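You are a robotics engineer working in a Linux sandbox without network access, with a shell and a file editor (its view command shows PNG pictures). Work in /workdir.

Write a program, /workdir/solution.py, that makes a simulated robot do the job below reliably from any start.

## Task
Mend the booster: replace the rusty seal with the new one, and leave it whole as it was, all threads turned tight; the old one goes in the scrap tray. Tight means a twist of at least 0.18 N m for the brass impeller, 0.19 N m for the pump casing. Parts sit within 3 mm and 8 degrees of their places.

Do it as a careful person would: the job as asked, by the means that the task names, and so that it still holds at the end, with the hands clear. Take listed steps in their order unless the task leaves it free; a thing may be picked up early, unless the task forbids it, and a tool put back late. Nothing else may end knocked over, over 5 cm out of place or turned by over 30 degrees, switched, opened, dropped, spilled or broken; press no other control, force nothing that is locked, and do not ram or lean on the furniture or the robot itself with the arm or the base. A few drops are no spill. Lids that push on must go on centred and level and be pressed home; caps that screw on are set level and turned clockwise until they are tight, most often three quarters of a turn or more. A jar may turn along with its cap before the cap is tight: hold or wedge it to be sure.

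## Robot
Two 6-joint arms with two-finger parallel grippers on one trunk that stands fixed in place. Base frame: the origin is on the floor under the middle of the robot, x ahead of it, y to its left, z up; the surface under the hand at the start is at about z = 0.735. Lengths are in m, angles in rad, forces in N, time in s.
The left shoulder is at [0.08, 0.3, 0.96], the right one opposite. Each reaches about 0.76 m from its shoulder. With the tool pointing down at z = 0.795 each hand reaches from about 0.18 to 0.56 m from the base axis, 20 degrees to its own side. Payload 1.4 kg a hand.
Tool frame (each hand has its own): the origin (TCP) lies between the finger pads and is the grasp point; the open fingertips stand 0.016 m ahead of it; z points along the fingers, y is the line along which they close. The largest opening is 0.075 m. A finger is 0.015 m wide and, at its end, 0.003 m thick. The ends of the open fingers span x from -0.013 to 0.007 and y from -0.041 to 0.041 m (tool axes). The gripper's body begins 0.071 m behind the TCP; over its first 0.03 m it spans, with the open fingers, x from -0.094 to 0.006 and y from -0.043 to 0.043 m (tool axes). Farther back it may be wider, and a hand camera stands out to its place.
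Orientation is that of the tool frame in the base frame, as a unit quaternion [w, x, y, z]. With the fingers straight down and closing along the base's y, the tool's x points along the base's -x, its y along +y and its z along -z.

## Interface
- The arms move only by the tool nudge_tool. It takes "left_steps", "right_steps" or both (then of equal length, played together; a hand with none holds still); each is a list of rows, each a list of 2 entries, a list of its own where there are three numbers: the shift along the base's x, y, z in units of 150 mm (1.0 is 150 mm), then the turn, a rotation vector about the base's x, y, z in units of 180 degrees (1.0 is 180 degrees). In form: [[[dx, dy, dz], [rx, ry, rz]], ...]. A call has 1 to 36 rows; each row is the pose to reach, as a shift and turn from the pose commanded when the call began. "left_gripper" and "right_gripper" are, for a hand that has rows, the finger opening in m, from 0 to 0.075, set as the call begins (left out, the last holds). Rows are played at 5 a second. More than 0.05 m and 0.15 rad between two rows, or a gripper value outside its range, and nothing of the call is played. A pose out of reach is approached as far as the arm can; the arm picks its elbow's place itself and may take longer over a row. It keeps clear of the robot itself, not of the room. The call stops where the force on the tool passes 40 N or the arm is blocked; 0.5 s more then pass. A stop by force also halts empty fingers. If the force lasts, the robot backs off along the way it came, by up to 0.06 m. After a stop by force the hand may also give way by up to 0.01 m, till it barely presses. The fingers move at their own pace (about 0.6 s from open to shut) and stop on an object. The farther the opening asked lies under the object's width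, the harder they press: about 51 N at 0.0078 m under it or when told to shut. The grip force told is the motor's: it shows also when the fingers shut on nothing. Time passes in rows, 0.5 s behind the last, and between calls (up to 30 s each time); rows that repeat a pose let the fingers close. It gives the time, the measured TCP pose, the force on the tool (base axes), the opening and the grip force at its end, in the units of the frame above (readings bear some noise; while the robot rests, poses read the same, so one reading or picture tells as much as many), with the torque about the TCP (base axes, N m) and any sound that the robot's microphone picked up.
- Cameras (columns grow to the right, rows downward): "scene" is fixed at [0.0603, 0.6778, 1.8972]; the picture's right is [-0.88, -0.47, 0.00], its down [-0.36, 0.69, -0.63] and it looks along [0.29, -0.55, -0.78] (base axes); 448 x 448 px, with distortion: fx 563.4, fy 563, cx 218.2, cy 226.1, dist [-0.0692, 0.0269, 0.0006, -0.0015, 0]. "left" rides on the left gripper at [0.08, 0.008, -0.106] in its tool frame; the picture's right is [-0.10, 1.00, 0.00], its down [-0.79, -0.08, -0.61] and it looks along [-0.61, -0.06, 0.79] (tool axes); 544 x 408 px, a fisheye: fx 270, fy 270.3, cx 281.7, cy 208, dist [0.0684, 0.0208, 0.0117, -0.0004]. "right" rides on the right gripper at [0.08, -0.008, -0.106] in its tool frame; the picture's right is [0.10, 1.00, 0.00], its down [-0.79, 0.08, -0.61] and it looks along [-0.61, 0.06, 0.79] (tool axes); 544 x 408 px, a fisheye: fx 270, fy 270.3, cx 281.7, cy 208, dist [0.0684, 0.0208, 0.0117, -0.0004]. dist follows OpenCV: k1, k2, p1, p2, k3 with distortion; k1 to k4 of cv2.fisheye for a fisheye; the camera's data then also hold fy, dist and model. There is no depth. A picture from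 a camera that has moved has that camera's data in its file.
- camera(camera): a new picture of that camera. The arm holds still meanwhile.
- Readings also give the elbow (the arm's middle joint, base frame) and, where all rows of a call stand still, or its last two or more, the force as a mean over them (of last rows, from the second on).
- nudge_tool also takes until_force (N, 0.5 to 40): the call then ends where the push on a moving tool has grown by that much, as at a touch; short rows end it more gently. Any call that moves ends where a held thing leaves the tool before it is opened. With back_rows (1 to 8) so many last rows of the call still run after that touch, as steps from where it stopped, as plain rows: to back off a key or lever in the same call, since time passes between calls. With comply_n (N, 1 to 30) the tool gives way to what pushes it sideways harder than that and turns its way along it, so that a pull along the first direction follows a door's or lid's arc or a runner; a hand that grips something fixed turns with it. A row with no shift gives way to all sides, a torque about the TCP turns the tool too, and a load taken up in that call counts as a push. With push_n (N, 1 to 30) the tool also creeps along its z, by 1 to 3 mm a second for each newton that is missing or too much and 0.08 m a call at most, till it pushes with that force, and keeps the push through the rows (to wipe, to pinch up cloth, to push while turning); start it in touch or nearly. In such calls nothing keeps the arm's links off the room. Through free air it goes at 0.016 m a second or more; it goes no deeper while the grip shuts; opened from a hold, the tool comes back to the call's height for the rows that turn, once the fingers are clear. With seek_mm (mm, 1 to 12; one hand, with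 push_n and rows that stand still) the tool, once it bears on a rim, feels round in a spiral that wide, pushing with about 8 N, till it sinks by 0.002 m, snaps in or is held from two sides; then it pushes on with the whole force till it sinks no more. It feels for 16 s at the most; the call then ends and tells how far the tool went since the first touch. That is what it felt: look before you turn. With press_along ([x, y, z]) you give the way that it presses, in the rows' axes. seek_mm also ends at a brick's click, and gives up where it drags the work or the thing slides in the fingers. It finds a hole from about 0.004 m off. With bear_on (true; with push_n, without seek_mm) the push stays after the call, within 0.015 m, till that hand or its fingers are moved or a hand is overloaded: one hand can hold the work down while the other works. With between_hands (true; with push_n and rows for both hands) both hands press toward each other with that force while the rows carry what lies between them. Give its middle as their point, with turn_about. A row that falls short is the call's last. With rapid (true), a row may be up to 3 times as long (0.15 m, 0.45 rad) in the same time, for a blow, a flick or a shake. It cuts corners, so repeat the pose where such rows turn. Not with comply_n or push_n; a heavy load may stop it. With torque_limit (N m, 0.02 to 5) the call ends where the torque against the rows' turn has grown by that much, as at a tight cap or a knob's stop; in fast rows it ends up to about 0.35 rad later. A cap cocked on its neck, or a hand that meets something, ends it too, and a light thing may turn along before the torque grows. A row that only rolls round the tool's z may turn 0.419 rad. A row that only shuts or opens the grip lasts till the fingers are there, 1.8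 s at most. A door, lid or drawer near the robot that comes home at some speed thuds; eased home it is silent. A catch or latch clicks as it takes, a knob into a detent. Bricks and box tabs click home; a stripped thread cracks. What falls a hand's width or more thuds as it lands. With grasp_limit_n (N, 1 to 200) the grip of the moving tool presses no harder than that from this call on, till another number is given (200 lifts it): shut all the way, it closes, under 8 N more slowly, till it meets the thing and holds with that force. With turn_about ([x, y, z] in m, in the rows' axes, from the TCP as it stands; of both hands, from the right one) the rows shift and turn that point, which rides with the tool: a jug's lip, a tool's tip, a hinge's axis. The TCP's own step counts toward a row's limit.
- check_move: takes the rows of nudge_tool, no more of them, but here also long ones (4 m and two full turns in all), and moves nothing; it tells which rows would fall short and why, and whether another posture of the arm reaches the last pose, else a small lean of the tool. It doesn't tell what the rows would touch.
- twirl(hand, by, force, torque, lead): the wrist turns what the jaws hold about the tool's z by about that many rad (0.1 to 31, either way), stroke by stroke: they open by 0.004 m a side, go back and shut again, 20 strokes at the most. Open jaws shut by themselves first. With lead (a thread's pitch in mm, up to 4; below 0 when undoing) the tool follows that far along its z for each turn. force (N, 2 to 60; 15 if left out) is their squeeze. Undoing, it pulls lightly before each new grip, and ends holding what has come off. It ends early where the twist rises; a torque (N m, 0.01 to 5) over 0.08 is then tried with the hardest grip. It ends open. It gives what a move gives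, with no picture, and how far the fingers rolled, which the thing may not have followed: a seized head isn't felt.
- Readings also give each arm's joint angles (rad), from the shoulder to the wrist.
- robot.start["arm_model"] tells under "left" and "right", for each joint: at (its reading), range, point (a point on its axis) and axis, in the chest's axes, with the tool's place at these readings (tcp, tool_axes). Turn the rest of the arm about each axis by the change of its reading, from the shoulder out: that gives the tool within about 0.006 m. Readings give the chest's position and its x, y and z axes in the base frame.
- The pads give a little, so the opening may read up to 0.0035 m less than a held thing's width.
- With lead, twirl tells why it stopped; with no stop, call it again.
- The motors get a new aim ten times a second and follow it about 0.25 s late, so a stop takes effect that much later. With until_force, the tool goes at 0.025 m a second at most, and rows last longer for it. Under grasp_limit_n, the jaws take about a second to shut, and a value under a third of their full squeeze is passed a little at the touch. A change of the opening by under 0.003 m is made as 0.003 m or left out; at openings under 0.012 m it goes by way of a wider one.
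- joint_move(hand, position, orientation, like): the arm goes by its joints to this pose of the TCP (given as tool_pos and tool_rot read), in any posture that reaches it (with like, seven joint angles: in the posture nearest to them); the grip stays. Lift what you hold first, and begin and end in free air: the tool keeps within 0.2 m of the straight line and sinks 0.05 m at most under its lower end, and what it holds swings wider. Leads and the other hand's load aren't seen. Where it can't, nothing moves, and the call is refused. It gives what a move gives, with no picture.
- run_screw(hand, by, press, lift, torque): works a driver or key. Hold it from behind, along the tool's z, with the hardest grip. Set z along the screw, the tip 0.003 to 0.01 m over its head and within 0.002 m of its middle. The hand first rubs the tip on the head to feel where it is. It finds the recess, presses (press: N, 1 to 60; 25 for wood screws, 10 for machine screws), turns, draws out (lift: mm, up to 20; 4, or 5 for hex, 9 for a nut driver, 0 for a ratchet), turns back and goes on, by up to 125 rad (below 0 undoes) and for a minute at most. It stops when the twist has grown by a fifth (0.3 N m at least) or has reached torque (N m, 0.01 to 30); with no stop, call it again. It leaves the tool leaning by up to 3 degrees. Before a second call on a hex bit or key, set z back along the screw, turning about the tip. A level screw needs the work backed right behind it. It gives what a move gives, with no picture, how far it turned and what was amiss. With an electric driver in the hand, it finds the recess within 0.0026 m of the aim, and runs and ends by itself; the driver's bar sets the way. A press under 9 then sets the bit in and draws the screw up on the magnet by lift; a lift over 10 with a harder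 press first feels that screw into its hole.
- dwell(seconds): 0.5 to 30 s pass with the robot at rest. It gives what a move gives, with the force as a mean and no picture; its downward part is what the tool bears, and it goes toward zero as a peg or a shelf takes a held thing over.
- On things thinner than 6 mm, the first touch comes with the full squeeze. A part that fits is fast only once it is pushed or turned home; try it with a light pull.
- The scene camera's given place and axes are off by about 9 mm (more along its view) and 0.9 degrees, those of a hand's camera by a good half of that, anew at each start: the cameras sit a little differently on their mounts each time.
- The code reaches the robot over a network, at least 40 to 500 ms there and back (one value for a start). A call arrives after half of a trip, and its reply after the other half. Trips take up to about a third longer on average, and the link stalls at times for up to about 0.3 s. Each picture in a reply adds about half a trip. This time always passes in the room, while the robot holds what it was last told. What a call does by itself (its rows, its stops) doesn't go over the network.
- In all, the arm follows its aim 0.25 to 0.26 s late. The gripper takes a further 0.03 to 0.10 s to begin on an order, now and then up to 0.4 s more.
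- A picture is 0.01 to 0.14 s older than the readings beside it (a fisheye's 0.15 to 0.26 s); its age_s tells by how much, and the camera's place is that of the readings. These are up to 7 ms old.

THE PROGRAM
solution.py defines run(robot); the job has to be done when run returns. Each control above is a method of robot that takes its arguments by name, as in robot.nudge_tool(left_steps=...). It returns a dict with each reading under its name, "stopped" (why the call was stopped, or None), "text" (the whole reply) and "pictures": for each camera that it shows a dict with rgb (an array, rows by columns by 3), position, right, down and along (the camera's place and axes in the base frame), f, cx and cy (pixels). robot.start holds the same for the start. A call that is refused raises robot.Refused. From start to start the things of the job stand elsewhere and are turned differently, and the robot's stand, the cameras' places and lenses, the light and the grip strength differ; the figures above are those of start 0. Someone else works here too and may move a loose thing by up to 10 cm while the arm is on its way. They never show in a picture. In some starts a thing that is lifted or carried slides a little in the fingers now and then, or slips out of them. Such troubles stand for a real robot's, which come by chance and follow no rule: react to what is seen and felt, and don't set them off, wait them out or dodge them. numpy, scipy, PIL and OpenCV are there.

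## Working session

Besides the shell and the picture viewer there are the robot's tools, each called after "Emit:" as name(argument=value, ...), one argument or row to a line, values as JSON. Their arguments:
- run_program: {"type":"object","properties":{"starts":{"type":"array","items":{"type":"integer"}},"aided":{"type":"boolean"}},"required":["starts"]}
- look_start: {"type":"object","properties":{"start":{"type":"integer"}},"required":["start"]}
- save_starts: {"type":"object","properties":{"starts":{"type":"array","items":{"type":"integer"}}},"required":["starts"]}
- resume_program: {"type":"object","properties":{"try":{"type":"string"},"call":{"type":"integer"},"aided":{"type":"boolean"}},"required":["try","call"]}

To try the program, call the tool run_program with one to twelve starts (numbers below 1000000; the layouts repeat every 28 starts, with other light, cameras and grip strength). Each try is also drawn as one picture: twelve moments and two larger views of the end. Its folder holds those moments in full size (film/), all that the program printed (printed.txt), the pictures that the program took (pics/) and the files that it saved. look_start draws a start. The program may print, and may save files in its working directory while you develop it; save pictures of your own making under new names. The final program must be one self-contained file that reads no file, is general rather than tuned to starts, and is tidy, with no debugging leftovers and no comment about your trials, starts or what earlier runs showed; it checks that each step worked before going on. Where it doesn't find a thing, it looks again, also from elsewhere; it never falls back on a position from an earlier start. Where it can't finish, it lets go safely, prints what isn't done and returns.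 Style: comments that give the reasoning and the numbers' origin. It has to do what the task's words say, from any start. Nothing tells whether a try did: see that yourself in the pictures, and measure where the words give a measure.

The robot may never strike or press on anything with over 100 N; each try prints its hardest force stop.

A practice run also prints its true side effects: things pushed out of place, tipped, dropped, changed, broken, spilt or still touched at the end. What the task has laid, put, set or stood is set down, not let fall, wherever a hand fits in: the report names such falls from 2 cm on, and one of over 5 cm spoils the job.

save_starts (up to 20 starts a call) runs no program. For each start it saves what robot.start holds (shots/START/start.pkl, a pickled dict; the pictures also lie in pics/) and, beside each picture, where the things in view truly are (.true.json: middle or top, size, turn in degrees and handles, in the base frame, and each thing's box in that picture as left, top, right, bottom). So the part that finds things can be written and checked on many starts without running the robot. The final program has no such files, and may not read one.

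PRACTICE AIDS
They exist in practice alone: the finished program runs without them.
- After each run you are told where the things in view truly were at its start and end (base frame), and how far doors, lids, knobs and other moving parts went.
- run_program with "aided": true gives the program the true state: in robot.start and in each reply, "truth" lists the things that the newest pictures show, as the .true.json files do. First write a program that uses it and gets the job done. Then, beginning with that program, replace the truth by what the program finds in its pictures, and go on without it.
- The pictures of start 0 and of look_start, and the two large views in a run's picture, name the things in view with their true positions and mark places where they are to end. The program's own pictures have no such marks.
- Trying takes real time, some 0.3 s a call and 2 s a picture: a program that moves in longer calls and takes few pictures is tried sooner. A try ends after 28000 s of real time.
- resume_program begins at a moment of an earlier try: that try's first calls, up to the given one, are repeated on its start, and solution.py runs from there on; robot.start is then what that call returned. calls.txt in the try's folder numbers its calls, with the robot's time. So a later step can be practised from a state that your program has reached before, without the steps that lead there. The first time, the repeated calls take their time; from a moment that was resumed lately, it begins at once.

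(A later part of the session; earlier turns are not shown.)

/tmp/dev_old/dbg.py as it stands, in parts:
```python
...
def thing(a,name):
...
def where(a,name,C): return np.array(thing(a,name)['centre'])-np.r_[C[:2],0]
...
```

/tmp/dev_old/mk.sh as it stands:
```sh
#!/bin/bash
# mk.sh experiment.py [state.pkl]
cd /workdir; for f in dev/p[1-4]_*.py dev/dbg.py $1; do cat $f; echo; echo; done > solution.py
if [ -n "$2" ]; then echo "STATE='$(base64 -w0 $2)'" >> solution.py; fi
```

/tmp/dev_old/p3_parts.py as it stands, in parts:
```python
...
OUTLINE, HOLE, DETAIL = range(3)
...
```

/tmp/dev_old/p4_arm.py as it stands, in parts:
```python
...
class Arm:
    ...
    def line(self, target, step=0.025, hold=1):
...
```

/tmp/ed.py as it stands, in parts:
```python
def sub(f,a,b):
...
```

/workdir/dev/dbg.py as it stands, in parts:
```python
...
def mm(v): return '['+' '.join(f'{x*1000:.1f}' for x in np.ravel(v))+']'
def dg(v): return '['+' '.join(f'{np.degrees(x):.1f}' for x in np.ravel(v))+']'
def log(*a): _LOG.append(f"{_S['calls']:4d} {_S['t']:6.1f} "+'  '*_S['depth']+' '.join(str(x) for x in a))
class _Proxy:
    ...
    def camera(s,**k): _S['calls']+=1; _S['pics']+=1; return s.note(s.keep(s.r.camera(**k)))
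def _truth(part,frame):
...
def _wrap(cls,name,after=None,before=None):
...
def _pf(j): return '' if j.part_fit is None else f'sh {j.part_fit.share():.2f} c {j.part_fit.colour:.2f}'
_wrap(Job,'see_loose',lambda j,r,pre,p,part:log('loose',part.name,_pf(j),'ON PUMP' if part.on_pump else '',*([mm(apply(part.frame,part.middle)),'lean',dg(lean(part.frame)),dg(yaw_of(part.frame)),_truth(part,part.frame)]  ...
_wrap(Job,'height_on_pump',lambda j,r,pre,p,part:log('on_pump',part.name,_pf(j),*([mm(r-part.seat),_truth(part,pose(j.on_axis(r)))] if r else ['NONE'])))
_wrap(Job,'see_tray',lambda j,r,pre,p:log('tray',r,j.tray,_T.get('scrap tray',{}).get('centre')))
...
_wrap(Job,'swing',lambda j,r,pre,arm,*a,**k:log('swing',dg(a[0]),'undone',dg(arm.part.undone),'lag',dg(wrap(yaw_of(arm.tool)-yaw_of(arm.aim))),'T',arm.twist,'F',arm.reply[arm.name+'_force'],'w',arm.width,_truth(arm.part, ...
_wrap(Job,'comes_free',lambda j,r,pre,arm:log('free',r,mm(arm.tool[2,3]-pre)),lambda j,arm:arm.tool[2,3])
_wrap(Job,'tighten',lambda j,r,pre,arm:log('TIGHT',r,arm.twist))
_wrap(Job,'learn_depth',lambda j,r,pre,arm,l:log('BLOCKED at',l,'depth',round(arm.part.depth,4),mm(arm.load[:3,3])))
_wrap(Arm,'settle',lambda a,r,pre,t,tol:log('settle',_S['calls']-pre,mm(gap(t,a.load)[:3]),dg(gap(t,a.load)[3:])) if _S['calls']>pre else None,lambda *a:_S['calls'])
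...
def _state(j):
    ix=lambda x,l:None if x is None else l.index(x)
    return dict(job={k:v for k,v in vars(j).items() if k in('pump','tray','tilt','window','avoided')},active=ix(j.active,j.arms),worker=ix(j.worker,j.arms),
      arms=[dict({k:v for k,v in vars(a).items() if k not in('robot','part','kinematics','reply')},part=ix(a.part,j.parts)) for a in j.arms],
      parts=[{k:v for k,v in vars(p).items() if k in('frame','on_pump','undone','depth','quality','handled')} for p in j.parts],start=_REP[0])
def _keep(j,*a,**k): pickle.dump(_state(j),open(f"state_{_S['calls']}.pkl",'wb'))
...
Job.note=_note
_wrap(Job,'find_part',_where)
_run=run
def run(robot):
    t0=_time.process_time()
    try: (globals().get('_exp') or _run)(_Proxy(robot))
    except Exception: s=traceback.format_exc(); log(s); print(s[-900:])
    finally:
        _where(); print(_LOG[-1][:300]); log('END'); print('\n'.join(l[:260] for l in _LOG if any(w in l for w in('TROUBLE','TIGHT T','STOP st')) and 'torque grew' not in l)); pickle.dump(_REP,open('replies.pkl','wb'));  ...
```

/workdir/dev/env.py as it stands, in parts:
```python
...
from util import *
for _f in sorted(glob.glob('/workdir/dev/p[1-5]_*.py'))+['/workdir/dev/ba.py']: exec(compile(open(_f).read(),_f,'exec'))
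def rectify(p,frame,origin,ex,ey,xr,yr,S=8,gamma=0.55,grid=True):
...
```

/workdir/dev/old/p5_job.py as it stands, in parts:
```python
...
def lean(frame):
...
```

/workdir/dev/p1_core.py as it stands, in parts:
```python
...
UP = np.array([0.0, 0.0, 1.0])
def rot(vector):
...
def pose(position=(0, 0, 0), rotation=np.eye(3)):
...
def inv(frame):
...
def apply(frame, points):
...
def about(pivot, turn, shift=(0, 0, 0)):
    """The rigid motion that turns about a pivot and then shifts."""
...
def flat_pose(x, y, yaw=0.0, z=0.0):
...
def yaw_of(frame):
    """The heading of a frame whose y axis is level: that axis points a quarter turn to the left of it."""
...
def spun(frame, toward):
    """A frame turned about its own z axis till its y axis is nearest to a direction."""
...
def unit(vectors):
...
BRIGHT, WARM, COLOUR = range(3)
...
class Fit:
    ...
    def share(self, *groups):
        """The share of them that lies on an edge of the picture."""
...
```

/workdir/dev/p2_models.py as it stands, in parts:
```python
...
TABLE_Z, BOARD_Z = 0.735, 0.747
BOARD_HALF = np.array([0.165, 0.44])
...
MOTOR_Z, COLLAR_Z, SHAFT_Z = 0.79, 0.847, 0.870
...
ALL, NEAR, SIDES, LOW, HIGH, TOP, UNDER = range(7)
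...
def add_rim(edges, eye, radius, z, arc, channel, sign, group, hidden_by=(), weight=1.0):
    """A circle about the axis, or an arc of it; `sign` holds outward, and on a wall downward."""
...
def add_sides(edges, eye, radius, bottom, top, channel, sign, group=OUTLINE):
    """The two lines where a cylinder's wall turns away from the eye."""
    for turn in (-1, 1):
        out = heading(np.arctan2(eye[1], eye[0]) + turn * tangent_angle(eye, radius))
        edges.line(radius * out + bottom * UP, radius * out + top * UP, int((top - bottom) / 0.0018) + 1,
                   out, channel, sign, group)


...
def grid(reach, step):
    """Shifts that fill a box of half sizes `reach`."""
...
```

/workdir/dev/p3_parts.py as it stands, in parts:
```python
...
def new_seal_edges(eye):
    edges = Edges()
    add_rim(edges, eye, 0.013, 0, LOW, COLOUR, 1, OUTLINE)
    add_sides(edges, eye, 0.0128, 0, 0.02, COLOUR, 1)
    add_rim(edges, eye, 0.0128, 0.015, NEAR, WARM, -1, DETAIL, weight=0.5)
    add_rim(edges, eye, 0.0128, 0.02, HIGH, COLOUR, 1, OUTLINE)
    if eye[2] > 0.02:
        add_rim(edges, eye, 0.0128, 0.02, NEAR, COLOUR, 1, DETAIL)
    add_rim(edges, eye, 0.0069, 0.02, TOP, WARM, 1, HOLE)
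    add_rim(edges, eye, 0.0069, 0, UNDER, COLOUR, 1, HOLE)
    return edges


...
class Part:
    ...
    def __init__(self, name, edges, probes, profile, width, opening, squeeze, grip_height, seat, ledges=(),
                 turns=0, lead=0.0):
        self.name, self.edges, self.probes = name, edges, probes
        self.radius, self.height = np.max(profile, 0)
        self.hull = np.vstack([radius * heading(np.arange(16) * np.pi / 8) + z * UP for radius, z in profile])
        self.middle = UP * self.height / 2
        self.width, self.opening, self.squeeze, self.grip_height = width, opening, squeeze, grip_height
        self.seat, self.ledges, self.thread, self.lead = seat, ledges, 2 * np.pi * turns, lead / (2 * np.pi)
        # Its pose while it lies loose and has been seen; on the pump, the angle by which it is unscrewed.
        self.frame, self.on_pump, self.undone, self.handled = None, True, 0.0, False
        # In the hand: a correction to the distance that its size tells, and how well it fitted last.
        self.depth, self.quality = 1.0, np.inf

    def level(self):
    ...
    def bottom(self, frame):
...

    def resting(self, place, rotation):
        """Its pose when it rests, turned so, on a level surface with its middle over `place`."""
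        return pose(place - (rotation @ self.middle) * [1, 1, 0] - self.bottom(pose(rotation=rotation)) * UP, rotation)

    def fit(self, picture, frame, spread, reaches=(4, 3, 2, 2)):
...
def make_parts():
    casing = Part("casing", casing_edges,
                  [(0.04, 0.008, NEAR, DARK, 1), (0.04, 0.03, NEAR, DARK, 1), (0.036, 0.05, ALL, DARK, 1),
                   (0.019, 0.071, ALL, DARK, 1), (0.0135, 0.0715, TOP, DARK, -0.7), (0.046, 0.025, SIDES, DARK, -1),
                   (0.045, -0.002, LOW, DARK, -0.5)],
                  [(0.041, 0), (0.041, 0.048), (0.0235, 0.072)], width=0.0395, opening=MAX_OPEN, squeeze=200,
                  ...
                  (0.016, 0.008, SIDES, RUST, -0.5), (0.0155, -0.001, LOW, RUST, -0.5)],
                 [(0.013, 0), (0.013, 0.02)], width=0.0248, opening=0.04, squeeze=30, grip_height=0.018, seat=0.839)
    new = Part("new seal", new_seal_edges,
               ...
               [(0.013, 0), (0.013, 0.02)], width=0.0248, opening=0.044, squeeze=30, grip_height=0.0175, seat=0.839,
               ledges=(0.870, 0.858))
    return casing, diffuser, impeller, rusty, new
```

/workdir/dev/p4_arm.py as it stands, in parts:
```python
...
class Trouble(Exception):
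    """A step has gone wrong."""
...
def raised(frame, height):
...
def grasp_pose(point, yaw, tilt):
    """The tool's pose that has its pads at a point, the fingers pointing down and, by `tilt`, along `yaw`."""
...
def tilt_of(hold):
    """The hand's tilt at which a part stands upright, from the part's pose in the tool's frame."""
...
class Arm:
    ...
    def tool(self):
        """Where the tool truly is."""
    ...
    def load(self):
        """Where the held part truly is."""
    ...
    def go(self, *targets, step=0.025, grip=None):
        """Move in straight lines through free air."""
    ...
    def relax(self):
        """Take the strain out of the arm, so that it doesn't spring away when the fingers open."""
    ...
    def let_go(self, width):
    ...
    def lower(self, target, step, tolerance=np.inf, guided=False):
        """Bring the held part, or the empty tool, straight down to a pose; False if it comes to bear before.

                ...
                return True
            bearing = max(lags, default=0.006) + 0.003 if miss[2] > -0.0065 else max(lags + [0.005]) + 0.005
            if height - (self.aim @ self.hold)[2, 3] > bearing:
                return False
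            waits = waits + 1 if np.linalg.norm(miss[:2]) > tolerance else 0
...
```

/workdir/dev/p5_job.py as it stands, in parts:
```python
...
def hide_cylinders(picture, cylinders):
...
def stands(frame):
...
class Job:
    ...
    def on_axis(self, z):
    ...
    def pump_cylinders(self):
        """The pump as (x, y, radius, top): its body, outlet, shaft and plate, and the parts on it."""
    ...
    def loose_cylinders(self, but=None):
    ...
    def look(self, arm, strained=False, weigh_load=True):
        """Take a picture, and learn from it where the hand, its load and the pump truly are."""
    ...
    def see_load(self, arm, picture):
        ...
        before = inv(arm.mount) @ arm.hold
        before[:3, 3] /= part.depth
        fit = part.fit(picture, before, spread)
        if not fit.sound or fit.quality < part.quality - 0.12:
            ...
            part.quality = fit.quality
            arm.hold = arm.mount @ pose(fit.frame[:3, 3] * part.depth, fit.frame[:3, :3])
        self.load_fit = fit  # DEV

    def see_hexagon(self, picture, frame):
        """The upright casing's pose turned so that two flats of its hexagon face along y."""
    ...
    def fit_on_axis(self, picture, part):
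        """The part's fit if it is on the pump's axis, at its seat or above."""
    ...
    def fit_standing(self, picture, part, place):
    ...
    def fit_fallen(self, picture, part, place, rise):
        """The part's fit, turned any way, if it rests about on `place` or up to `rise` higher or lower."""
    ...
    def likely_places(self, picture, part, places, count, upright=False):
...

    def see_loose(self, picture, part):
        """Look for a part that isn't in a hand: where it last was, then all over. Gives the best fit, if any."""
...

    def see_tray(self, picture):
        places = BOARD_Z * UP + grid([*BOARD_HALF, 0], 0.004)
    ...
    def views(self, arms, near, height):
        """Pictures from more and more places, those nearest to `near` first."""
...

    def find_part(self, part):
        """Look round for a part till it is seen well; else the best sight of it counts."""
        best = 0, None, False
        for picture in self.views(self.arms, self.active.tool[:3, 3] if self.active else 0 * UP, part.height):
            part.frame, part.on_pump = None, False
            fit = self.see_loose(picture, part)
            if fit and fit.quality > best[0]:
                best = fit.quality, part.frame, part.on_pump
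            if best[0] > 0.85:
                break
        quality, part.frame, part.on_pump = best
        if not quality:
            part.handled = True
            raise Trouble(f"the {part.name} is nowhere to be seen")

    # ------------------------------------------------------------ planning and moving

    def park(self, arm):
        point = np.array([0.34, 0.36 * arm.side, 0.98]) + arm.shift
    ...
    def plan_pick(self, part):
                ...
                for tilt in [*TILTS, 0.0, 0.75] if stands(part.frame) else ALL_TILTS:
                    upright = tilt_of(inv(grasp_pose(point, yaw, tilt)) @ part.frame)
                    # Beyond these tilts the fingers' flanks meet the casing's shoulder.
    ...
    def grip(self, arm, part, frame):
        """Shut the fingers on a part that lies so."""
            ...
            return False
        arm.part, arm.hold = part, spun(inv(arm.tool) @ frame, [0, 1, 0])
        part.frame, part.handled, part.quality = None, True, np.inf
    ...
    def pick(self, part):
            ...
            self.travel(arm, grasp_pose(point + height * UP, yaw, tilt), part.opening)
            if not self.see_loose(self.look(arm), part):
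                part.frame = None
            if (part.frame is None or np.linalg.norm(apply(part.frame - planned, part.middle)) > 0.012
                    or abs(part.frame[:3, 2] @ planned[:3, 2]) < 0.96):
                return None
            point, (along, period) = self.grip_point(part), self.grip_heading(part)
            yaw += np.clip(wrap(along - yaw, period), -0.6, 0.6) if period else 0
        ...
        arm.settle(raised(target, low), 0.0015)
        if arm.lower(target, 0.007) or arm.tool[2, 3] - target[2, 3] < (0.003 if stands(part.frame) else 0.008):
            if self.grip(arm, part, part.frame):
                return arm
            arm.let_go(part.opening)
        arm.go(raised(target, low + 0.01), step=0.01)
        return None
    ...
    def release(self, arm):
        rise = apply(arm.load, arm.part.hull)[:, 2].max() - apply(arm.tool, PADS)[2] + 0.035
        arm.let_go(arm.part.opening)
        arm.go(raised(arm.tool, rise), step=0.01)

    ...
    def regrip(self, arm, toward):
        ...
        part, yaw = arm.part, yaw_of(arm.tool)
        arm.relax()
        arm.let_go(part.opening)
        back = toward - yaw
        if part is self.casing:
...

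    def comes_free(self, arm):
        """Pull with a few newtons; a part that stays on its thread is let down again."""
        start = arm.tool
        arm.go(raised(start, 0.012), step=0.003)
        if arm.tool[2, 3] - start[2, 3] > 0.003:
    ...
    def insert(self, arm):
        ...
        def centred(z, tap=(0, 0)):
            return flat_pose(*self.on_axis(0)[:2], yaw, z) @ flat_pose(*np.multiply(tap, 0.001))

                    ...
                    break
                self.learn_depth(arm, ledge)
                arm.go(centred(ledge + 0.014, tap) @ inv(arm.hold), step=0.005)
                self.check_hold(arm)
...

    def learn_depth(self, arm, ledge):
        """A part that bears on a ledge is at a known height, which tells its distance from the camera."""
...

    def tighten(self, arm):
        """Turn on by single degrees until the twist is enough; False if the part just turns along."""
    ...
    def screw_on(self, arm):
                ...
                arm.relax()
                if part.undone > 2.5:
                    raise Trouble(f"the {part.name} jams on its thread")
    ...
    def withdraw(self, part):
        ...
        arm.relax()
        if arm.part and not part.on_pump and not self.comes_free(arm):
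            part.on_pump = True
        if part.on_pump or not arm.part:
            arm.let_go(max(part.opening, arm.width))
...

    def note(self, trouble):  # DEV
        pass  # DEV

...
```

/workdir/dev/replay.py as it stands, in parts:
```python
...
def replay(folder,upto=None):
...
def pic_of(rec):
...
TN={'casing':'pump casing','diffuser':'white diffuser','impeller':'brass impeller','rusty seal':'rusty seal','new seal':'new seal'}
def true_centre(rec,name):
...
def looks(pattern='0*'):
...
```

```bash
cd /workdir/dev; grep -h "free True" ../runs/02[348]_*/log.txt | awk '{print $NF}' | tr -d '[]' | sort -n | awk '{a[NR]=$1} END{print a[1],a[2],a[3],a[int(NR/2)],a[NR]}'; grep -h "free False" ../runs/02[348]_*/log.txt | awk '{print $NF}' | tr -d '[]' | sort -n | awk '{a[NR]=$1} END{print a[1],a[int(NR/2)],a[NR-1],a[NR]}'
cat > /tmp/e7.py <<'E'
exec(open('/tmp/ed.py').read())
f='p5_job.py'
s=open('/workdir/dev/'+f).read()
a=s.index("    def learn_depth"); b=s.index("    def tighten"); s=s[:a]+s[b:]
a=s.index("    def see_loose"); b=s.index("    def see_tray")
s=s[:a]+'''    def sightings(self, picture, part):
        """Poses that a part which isn't in a hand may have: where it last was, then all over.

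        Each comes with its fit and its odds: most often a part stands on the board or sits on the pump's axis.
        """
        found, lost = [], part.frame is None and part.handled

        def add(fit, odds):
            if fit:
                found.append((inv(picture.frame) @ fit.frame, fit, odds))

        def good():
            return not lost and any(fit.share() > 0.5 for _, fit, _ in found)

        def around(place, upright):
            add(self.fit_standing(picture, part, place), 0.1)
            if not upright:
                add(self.fit_fallen(picture, part, place, 0.008), -0.15 * (place[2] < BOARD_Z - 0.005))

        if lost or (part.frame is not None and part.bottom(part.frame) > MOTOR_Z):
            add(self.fit_on_axis(picture, part), 0.1)
            places = self.on_axis(COLLAR_Z + 0.008) + grid([0.032, 0.032, 0.016], 0.004)
            for place in self.likely_places(picture, part, places, 2):
                add(self.fit_fallen(picture, part, place, 0.016), -0.05)
        bare = picture.hidden.copy()
        hide_cylinders(picture, [thing for thing in self.pump_cylinders() if thing[3] > MOTOR_Z] + self.loose_cylinders(part))
        if part.frame is not None and part.bottom(part.frame) < MOTOR_Z:
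            around(np.r_[apply(part.frame, part.middle)[:2], max(part.bottom(part.frame), TABLE_Z)], stands(part.frame))
        if not good():
            for place in self.likely_places(picture, part, BOARD_Z * UP + grid([*BOARD_HALF, 0], part.radius / 5), 4, True):
                around(place, True)
        if part.handled and not good():
            places = grid([0.26, 0.4, 0], max(part.radius / 4, 0.004))
            places[:, 2] = np.where(np.abs(places[:, 0]) < BOARD_HALF[0], BOARD_Z, TABLE_Z)
            for place in self.likely_places(picture, part, places, 4):
                around(place, False)
        picture.hidden = bare
        self.part_fits = found  # DEV
        return found

    def believe(self, picture, part, frame):
        """Take it that the part lies so; a rim that is level to within 4 mm means that it stands."""
        if part.reversible and frame[2, 2] < 0:
            frame = part.reverse(frame)
        level = lean(frame) * part.radius < 0.004
        part.on_pump = level and np.linalg.norm((frame - self.pump)[:2, 3]) < 0.003 and frame[2, 3] < part.seat + 0.034
        part.frame = None if part.on_pump else frame
        if level and frame[2, 3] < MOTOR_Z:
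            part.frame = pose(apply(frame, part.middle) - part.middle)
            if part is self.casing:
                part.frame = self.see_hexagon(picture, part.frame)

    def see_loose(self, picture, part):
        """Bring a part's place up to date from one picture; tells whether it is seen."""
        found = self.sightings(picture, part)
        part.frame = None
        if found:
            self.believe(picture, part, max(found, key=lambda entry: entry[1].quality + entry[2])[0])
        return bool(found)

'''+s[b:]
a=s.index("    def find_part"); b=s.index("    # ------------------------------------------------------------ planning")
s=s[:a]+'''    def find_part(self, part):
        """Look round for a part. What only looks like it seldom does so from two sides, so a second view decides."""
        pictures, found, best = [], [], (0,)
        for picture in self.views(self.arms, self.active.tool[:3, 3] if self.active else 0 * UP, part.height):
            pictures.append(picture)
            found += [(frame, odds, []) for frame, _, odds in self.sightings(picture, part)]
            for frame, odds, qualities in found:
                qualities += [part.fit(other, other.frame @ frame, [0.002] * 3 + [0.03, 0.03, 0.1]).quality
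                              for other in pictures[len(qualities):]]
                if len(qualities) > 1 and np.sort(qualities)[-2] + odds > best[0]:
                    best = np.sort(qualities)[-2] + odds, pictures[np.argmax(qualities)], frame
            self.confirmed = found, best  # DEV
            if best[0] > 0.9 - 0.04 * len(pictures):
                return self.believe(best[1], part, best[2])
        part.handled = True
        raise Trouble(f"the {part.name} is nowhere to be seen")

'''+s[b:]
open('/workdir/dev/'+f,'w').write(s)
sub(f,"        before[:3, 3] /= part.depth\n","")
sub(f,"arm.mount @ pose(fit.frame[:3, 3] * part.depth, fit.frame[:3, :3])","arm.mount @ fit.frame")
sub(f,"                self.learn_depth(arm, ledge)\n","                self.blocked(arm, ledge)  # DEV\n")
sub(f,"    def note(self, trouble):  # DEV\n","    def blocked(self, arm, ledge):  # DEV\n        pass  # DEV\n\n    def note(self, trouble):  # DEV\n")
sub(f,"            return flat_pose(*self.on_axis(0)[:2], yaw, z) @ flat_pose(*np.multiply(tap, 0.001))","            # On average the pictures put a held part 0.6 mm too far from the camera.\n            return flat_pose(*self.on_axis(0)[:2], yaw, z) @ flat_pose(*np.add(tap, (0.6, 0)) * 0.001)")
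sub(f,"spun(inv(arm.tool) @ frame, [0, 1, 0])","part.hold(arm.tool, frame)")
sub(f,"tilt_of(inv(grasp_pose(point, yaw, tilt)) @ part.frame)","tilt_of(part.hold(grasp_pose(point, yaw, tilt), part.frame))")
sub(f,'''            if not self.see_loose(self.look(arm), part):
                part.frame = None
            if (part.frame is None or np.linalg.norm(apply(part.frame - planned, part.middle)) > 0.012
                    or abs(part.frame[:3, 2] @ planned[:3, 2]) < 0.96):
                return None
''','''            self.see_loose(self.look(arm), part)
            if part.frame is None or not part.lies_alike(part.frame, planned):
                return None
''')
sub(f,'''        if arm.lower(target, 0.007) or arm.tool[2, 3] - target[2, 3] < (0.003 if stands(part.frame) else 0.008):
            if self.grip(arm, part, part.frame):
                return arm
            arm.let_go(part.opening)
''','''        sure = stands(part.frame)
        if arm.lower(target, 0.007) or arm.tool[2, 3] - target[2, 3] < (0.003 if sure else 0.008):
            if self.grip(arm, part, part.frame) and (sure or self.comes_free(arm, 0.018)):
                return arm
            arm.let_go(part.opening)
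''')
sub(f,'''    def comes_free(self, arm):''','''    def comes_free(self, arm, pull=0.012):''')
sub(f,"arm.go(raised(start, 0.012), step=0.003)","arm.go(raised(start, pull), step=0.003)")
sub(f,'''        if arm.part and not part.on_pump and not self.comes_free(arm):
            part.on_pump = True
''','''        if arm.part and np.linalg.norm(arm.load[:3, 3] - self.on_axis(part.level())) < 0.008:
            part.on_pump = not self.comes_free(arm)
''')
sub(f,'''        arm.let_go(arm.part.opening)
        arm.go(raised(arm.tool, rise), step=0.01)''','''        arm.relax()
        arm.let_go(arm.part.opening)
        arm.go(raised(arm.tool, rise), step=0.01)''')
sub(f,'''                arm.relax()
                if part.undone > 2.5:''','''                if part.undone > 2.5:''')
f='p3_parts.py'
sub(f,"turns=0, lead=0.0):","turns=0, lead=0.0, reversible=False):")
sub(f,"self.middle = UP * self.height / 2","self.middle, self.reversible = UP * self.height / 2, reversible")
sub(f,'''        # In the hand: a correction to the distance that its size tells, and how well it fitted last.
        self.depth, self.quality = 1.0, np.inf
''','''        # How well it fitted when it was last seen in the hand.
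        self.quality = np.inf
''')
sub(f,'''    def resting(self''','''    def reverse(self, frame):
        return frame @ about(self.middle, [np.pi, 0, 0])

    def hold(self, tool, frame):
        """Its pose in the tool's frame, with y along the line on which the fingers close."""
        hold = inv(tool) @ frame
        return spun(self.reverse(hold) if self.reversible and hold[2, 2] > 0 else hold, [0, 1, 0])

    def lies_alike(self, one, other):
        along = one[:3, 2] @ other[:3, 2]
        return (np.linalg.norm(apply(one, self.middle) - apply(other, self.middle)) < 0.012
                and (abs(along) if self.reversible else along) > 0.95)

    def resting(self''')
sub(f,"grip_height=0.018, seat=0.839)","grip_height=0.018, seat=0.839,\n                 reversible=True)")
sub(f,"ledges=(0.870, 0.858))","ledges=(0.870, 0.858), reversible=True)")
sub(f,'''    add_rim(edges, eye, 0.0069, 0, UNDER, COLOUR, 1, HOLE)
''','''    add_rim(edges, eye, 0.0069, 0, UNDER, WARM, 1, HOLE)
''')
sub(f,'''    if eye[2] > 0.02:
        add_rim(edges, eye, 0.0128, 0.02, NEAR, COLOUR, 1, DETAIL)
''','''    add_rim(edges, eye, 0.0128, 0.005, NEAR, WARM, 1, DETAIL, weight=0.5)
    if not 0 < eye[2] < 0.02:
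        add_rim(edges, eye, 0.0128, np.clip(eye[2], 0, 0.02), NEAR, COLOUR, 1, DETAIL)
''')
sub('p2_models.py','''        edges.line(radius * out + bottom * UP, radius * out + top * UP, int((top - bottom) / 0.0018) + 1,
                   out, channel, sign, group)''','''        count = int((top - bottom) * np.linalg.norm(unit(eye - top * UP)[:2]) / 0.0016) + 1
        edges.line(radius * out + bottom * UP, radius * out + top * UP, count, out, channel, sign, group)''')
sub('p4_arm.py','''            bearing = max(lags, default=0.006) + 0.003 if miss[2] > -0.0065 else max(lags + [0.005]) + 0.005
            if height - (self.aim @ self.hold)[2, 3] > bearing:
''','''            bearing = max(lags + [0.003]) + 0.003 if miss[2] > -0.0065 else max(lags + [0.005]) + 0.005
            if height - (self.aim @ self.hold)[2, 3] > bearing:
''')
s=open('/workdir/dev/dbg.py').read()
s=s.replace("_wrap(Job,'learn_depth',lambda j,r,pre,arm,l:log('BLOCKED at',l,'depth',round(arm.part.depth,4),mm(arm.load[:3,3])))","_wrap(Job,'blocked',lambda j,r,pre,arm,l:log('BLOCKED at',l,mm(arm.load[:3,3])))")
s=s.replace("lambda j,r,pre,arm:log('free',r,mm(arm.tool[2,3]-pre)),lambda j,arm:arm.tool[2,3])","lambda j,r,pre,arm,*a:log('free',r,mm(arm.tool[2,3]-pre)),lambda j,arm,*a:arm.tool[2,3])")
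a=s.index("_wrap(Job,'see_loose'"); b=s.index("_wrap(Job,'height_on_pump'")
s=s[:a]+'''def _pose(part): return ['ON PUMP'] if part.on_pump else [mm(apply(part.frame,part.middle)),'lean',dg(lean(part.frame)),dg(np.arctan2(part.frame[1,2],part.frame[0,2])),_truth(part,part.frame)] if part.frame is not None else ['NONE']
_wrap(Job,'see_loose',lambda j,r,pre,p,part:log('loose',part.name,*_pose(part),' '.join(f'{f.share():.2f}/{f.quality:.2f}{o:+.2f}' for _,f,o in j.part_fits)))
_wrap(Job,'find_part',lambda j,r,pre,part:log('FOUND',part.name,*_pose(part),f'{j.confirmed[1][0]:.2f} views {len(j.confirmed[0][0][2])}'))
'''+s[b:]
s=s.replace("_wrap(Job,'find_part',_where)\n","").replace("'depth','quality'","'quality'").replace("('TROUBLE','TIGHT T','STOP st')","('TROUBLE','FOUND','TIGHT T','BLOCKED','STOP stopped')").replace("and 'torque grew' not in l","and 'torque grew' not in l and 'left the tool' not in l")
open('/workdir/dev/dbg.py','w').write(s)
E
python3 /tmp/e7.py; cat > /tmp/reg.py <<'E'
# regression of load fits and standing fits on recorded looks
exec(open('/workdir/dev/env.py').read()); exec(open('/workdir/dev/replay.py').read())
import collections
P={p.name:p for p in make_parts()}; D=collections.defaultdict(list)
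for r in looks('02[34]_*'):
    if not r['part'] or r['strained'] or TN[r['part']] not in r['truth']: continue
    part=P[r['part']]; p=pic_of(r); f=part.fit(p,inv(r['mount'])@r['hold'],[0.003,0.0007,0.003,0.01,0.02*(part.height/part.radius)**2,0.02])
    h=r['mount']@f.frame; D[part.name].append(np.r_[f.share(),f.colour,f.sound,1000*rot(-UP*yaw_of(r['tool']))@(apply(r['tool']@h,part.middle)-true_centre(r,part.name)),1000*rot(-UP*yaw_of(r['tool']))@(apply(r['tool']@r['hold'],part.middle)-true_centre(r,part.name))])
for k,v in D.items(): v=np.array(v); print(k,len(v),'share',np.percentile(v[:,0],[0,5,50]).round(2),'col',np.percentile(v[:,1],[0,5,50]).round(2),'sound',v[:,2].mean().round(2),'err',np.median(v[:,3:6],0).round(1),v[:,3:6].std(0).round(1),'old',np.median(v[:,6:],0).round(1),v[:,6:].std(0).round(1))
E
python3 /tmp/reg.py
```

```text
4.6 4.7 4.7 7.1 9.6
-0.5 0.2 0.9 1.3
casing 54 share [0.71 0.77 0.83] col [0.78 0.83 0.93] sound 1.0 err [0.9 0.  1.1] [1.  0.7 0.5] old [0.9 0.  1.1] [1.  0.7 0.5]
diffuser 60 share [0.64 0.73 0.83] col [0.53 0.57 0.77] sound 1.0 err [ 0.1 -0.1  0.8] [1.3 1.2 0.7] old [ 0.2 -0.1  0.8] [1.3 1.2 0.7]
impeller 56 share [0.55 0.58 0.71] col [0.46 0.49 0.82] sound 1.0 err [ 0.2 -0.1  0.5] [2.  1.  0.7] old [ 0.7 -0.2  0.3] [1.5 0.8 0.8]
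rusty seal 42 share [0.52 0.55 0.63] col [0.71 0.72 0.79] sound 1.0 err [-0.8 -1.2  0.8] [1.  0.8 0.5] old [-0.8 -1.2  0.8] [1.  0.8 0.5]
new seal 40 share [0.55 0.56 0.65] col [0.87 0.9  0.95] sound 1.0 err [ 0.6 -0.2  0.1] [0.8 0.5 0.4] old [ 0.6 -0.1  0.2] [0.8 0.5 0.4]
```

```bash
cd /workdir; ls; ls dev; wc -l dev/p*.py dev/dbg.py; cat dev/mk.sh; cat dev/x.sh
```

```text
dev
pics
runs
shots
solution.py
start0
ba.py
base0.py
dbg.py
dbg_old.txt
env.py
kin.py
mk.sh
old
p1_core.py
p2_models.py
p3_parts.py
p4_arm.py
p5_job.py
replay.py
undist.py
util.py
x.sh
   263 dev/p1_core.py
   182 dev/p2_models.py
   246 dev/p3_parts.py
   259 dev/p4_arm.py
   877 dev/p5_job.py
    94 dev/dbg.py
  1921 total
#!/bin/bash
cd /workdir; for f in dev/p[1-5]_*.py dev/dbg.py $1; do cat $f; echo; echo; done > solution.py
#!/bin/bash
# x.sh experiment.py folder call
(echo "glob_state='/workdir/runs/$2/state_$3.pkl'"; cat $1) > /tmp/_x.py; /workdir/dev/mk.sh /tmp/_x.py
```

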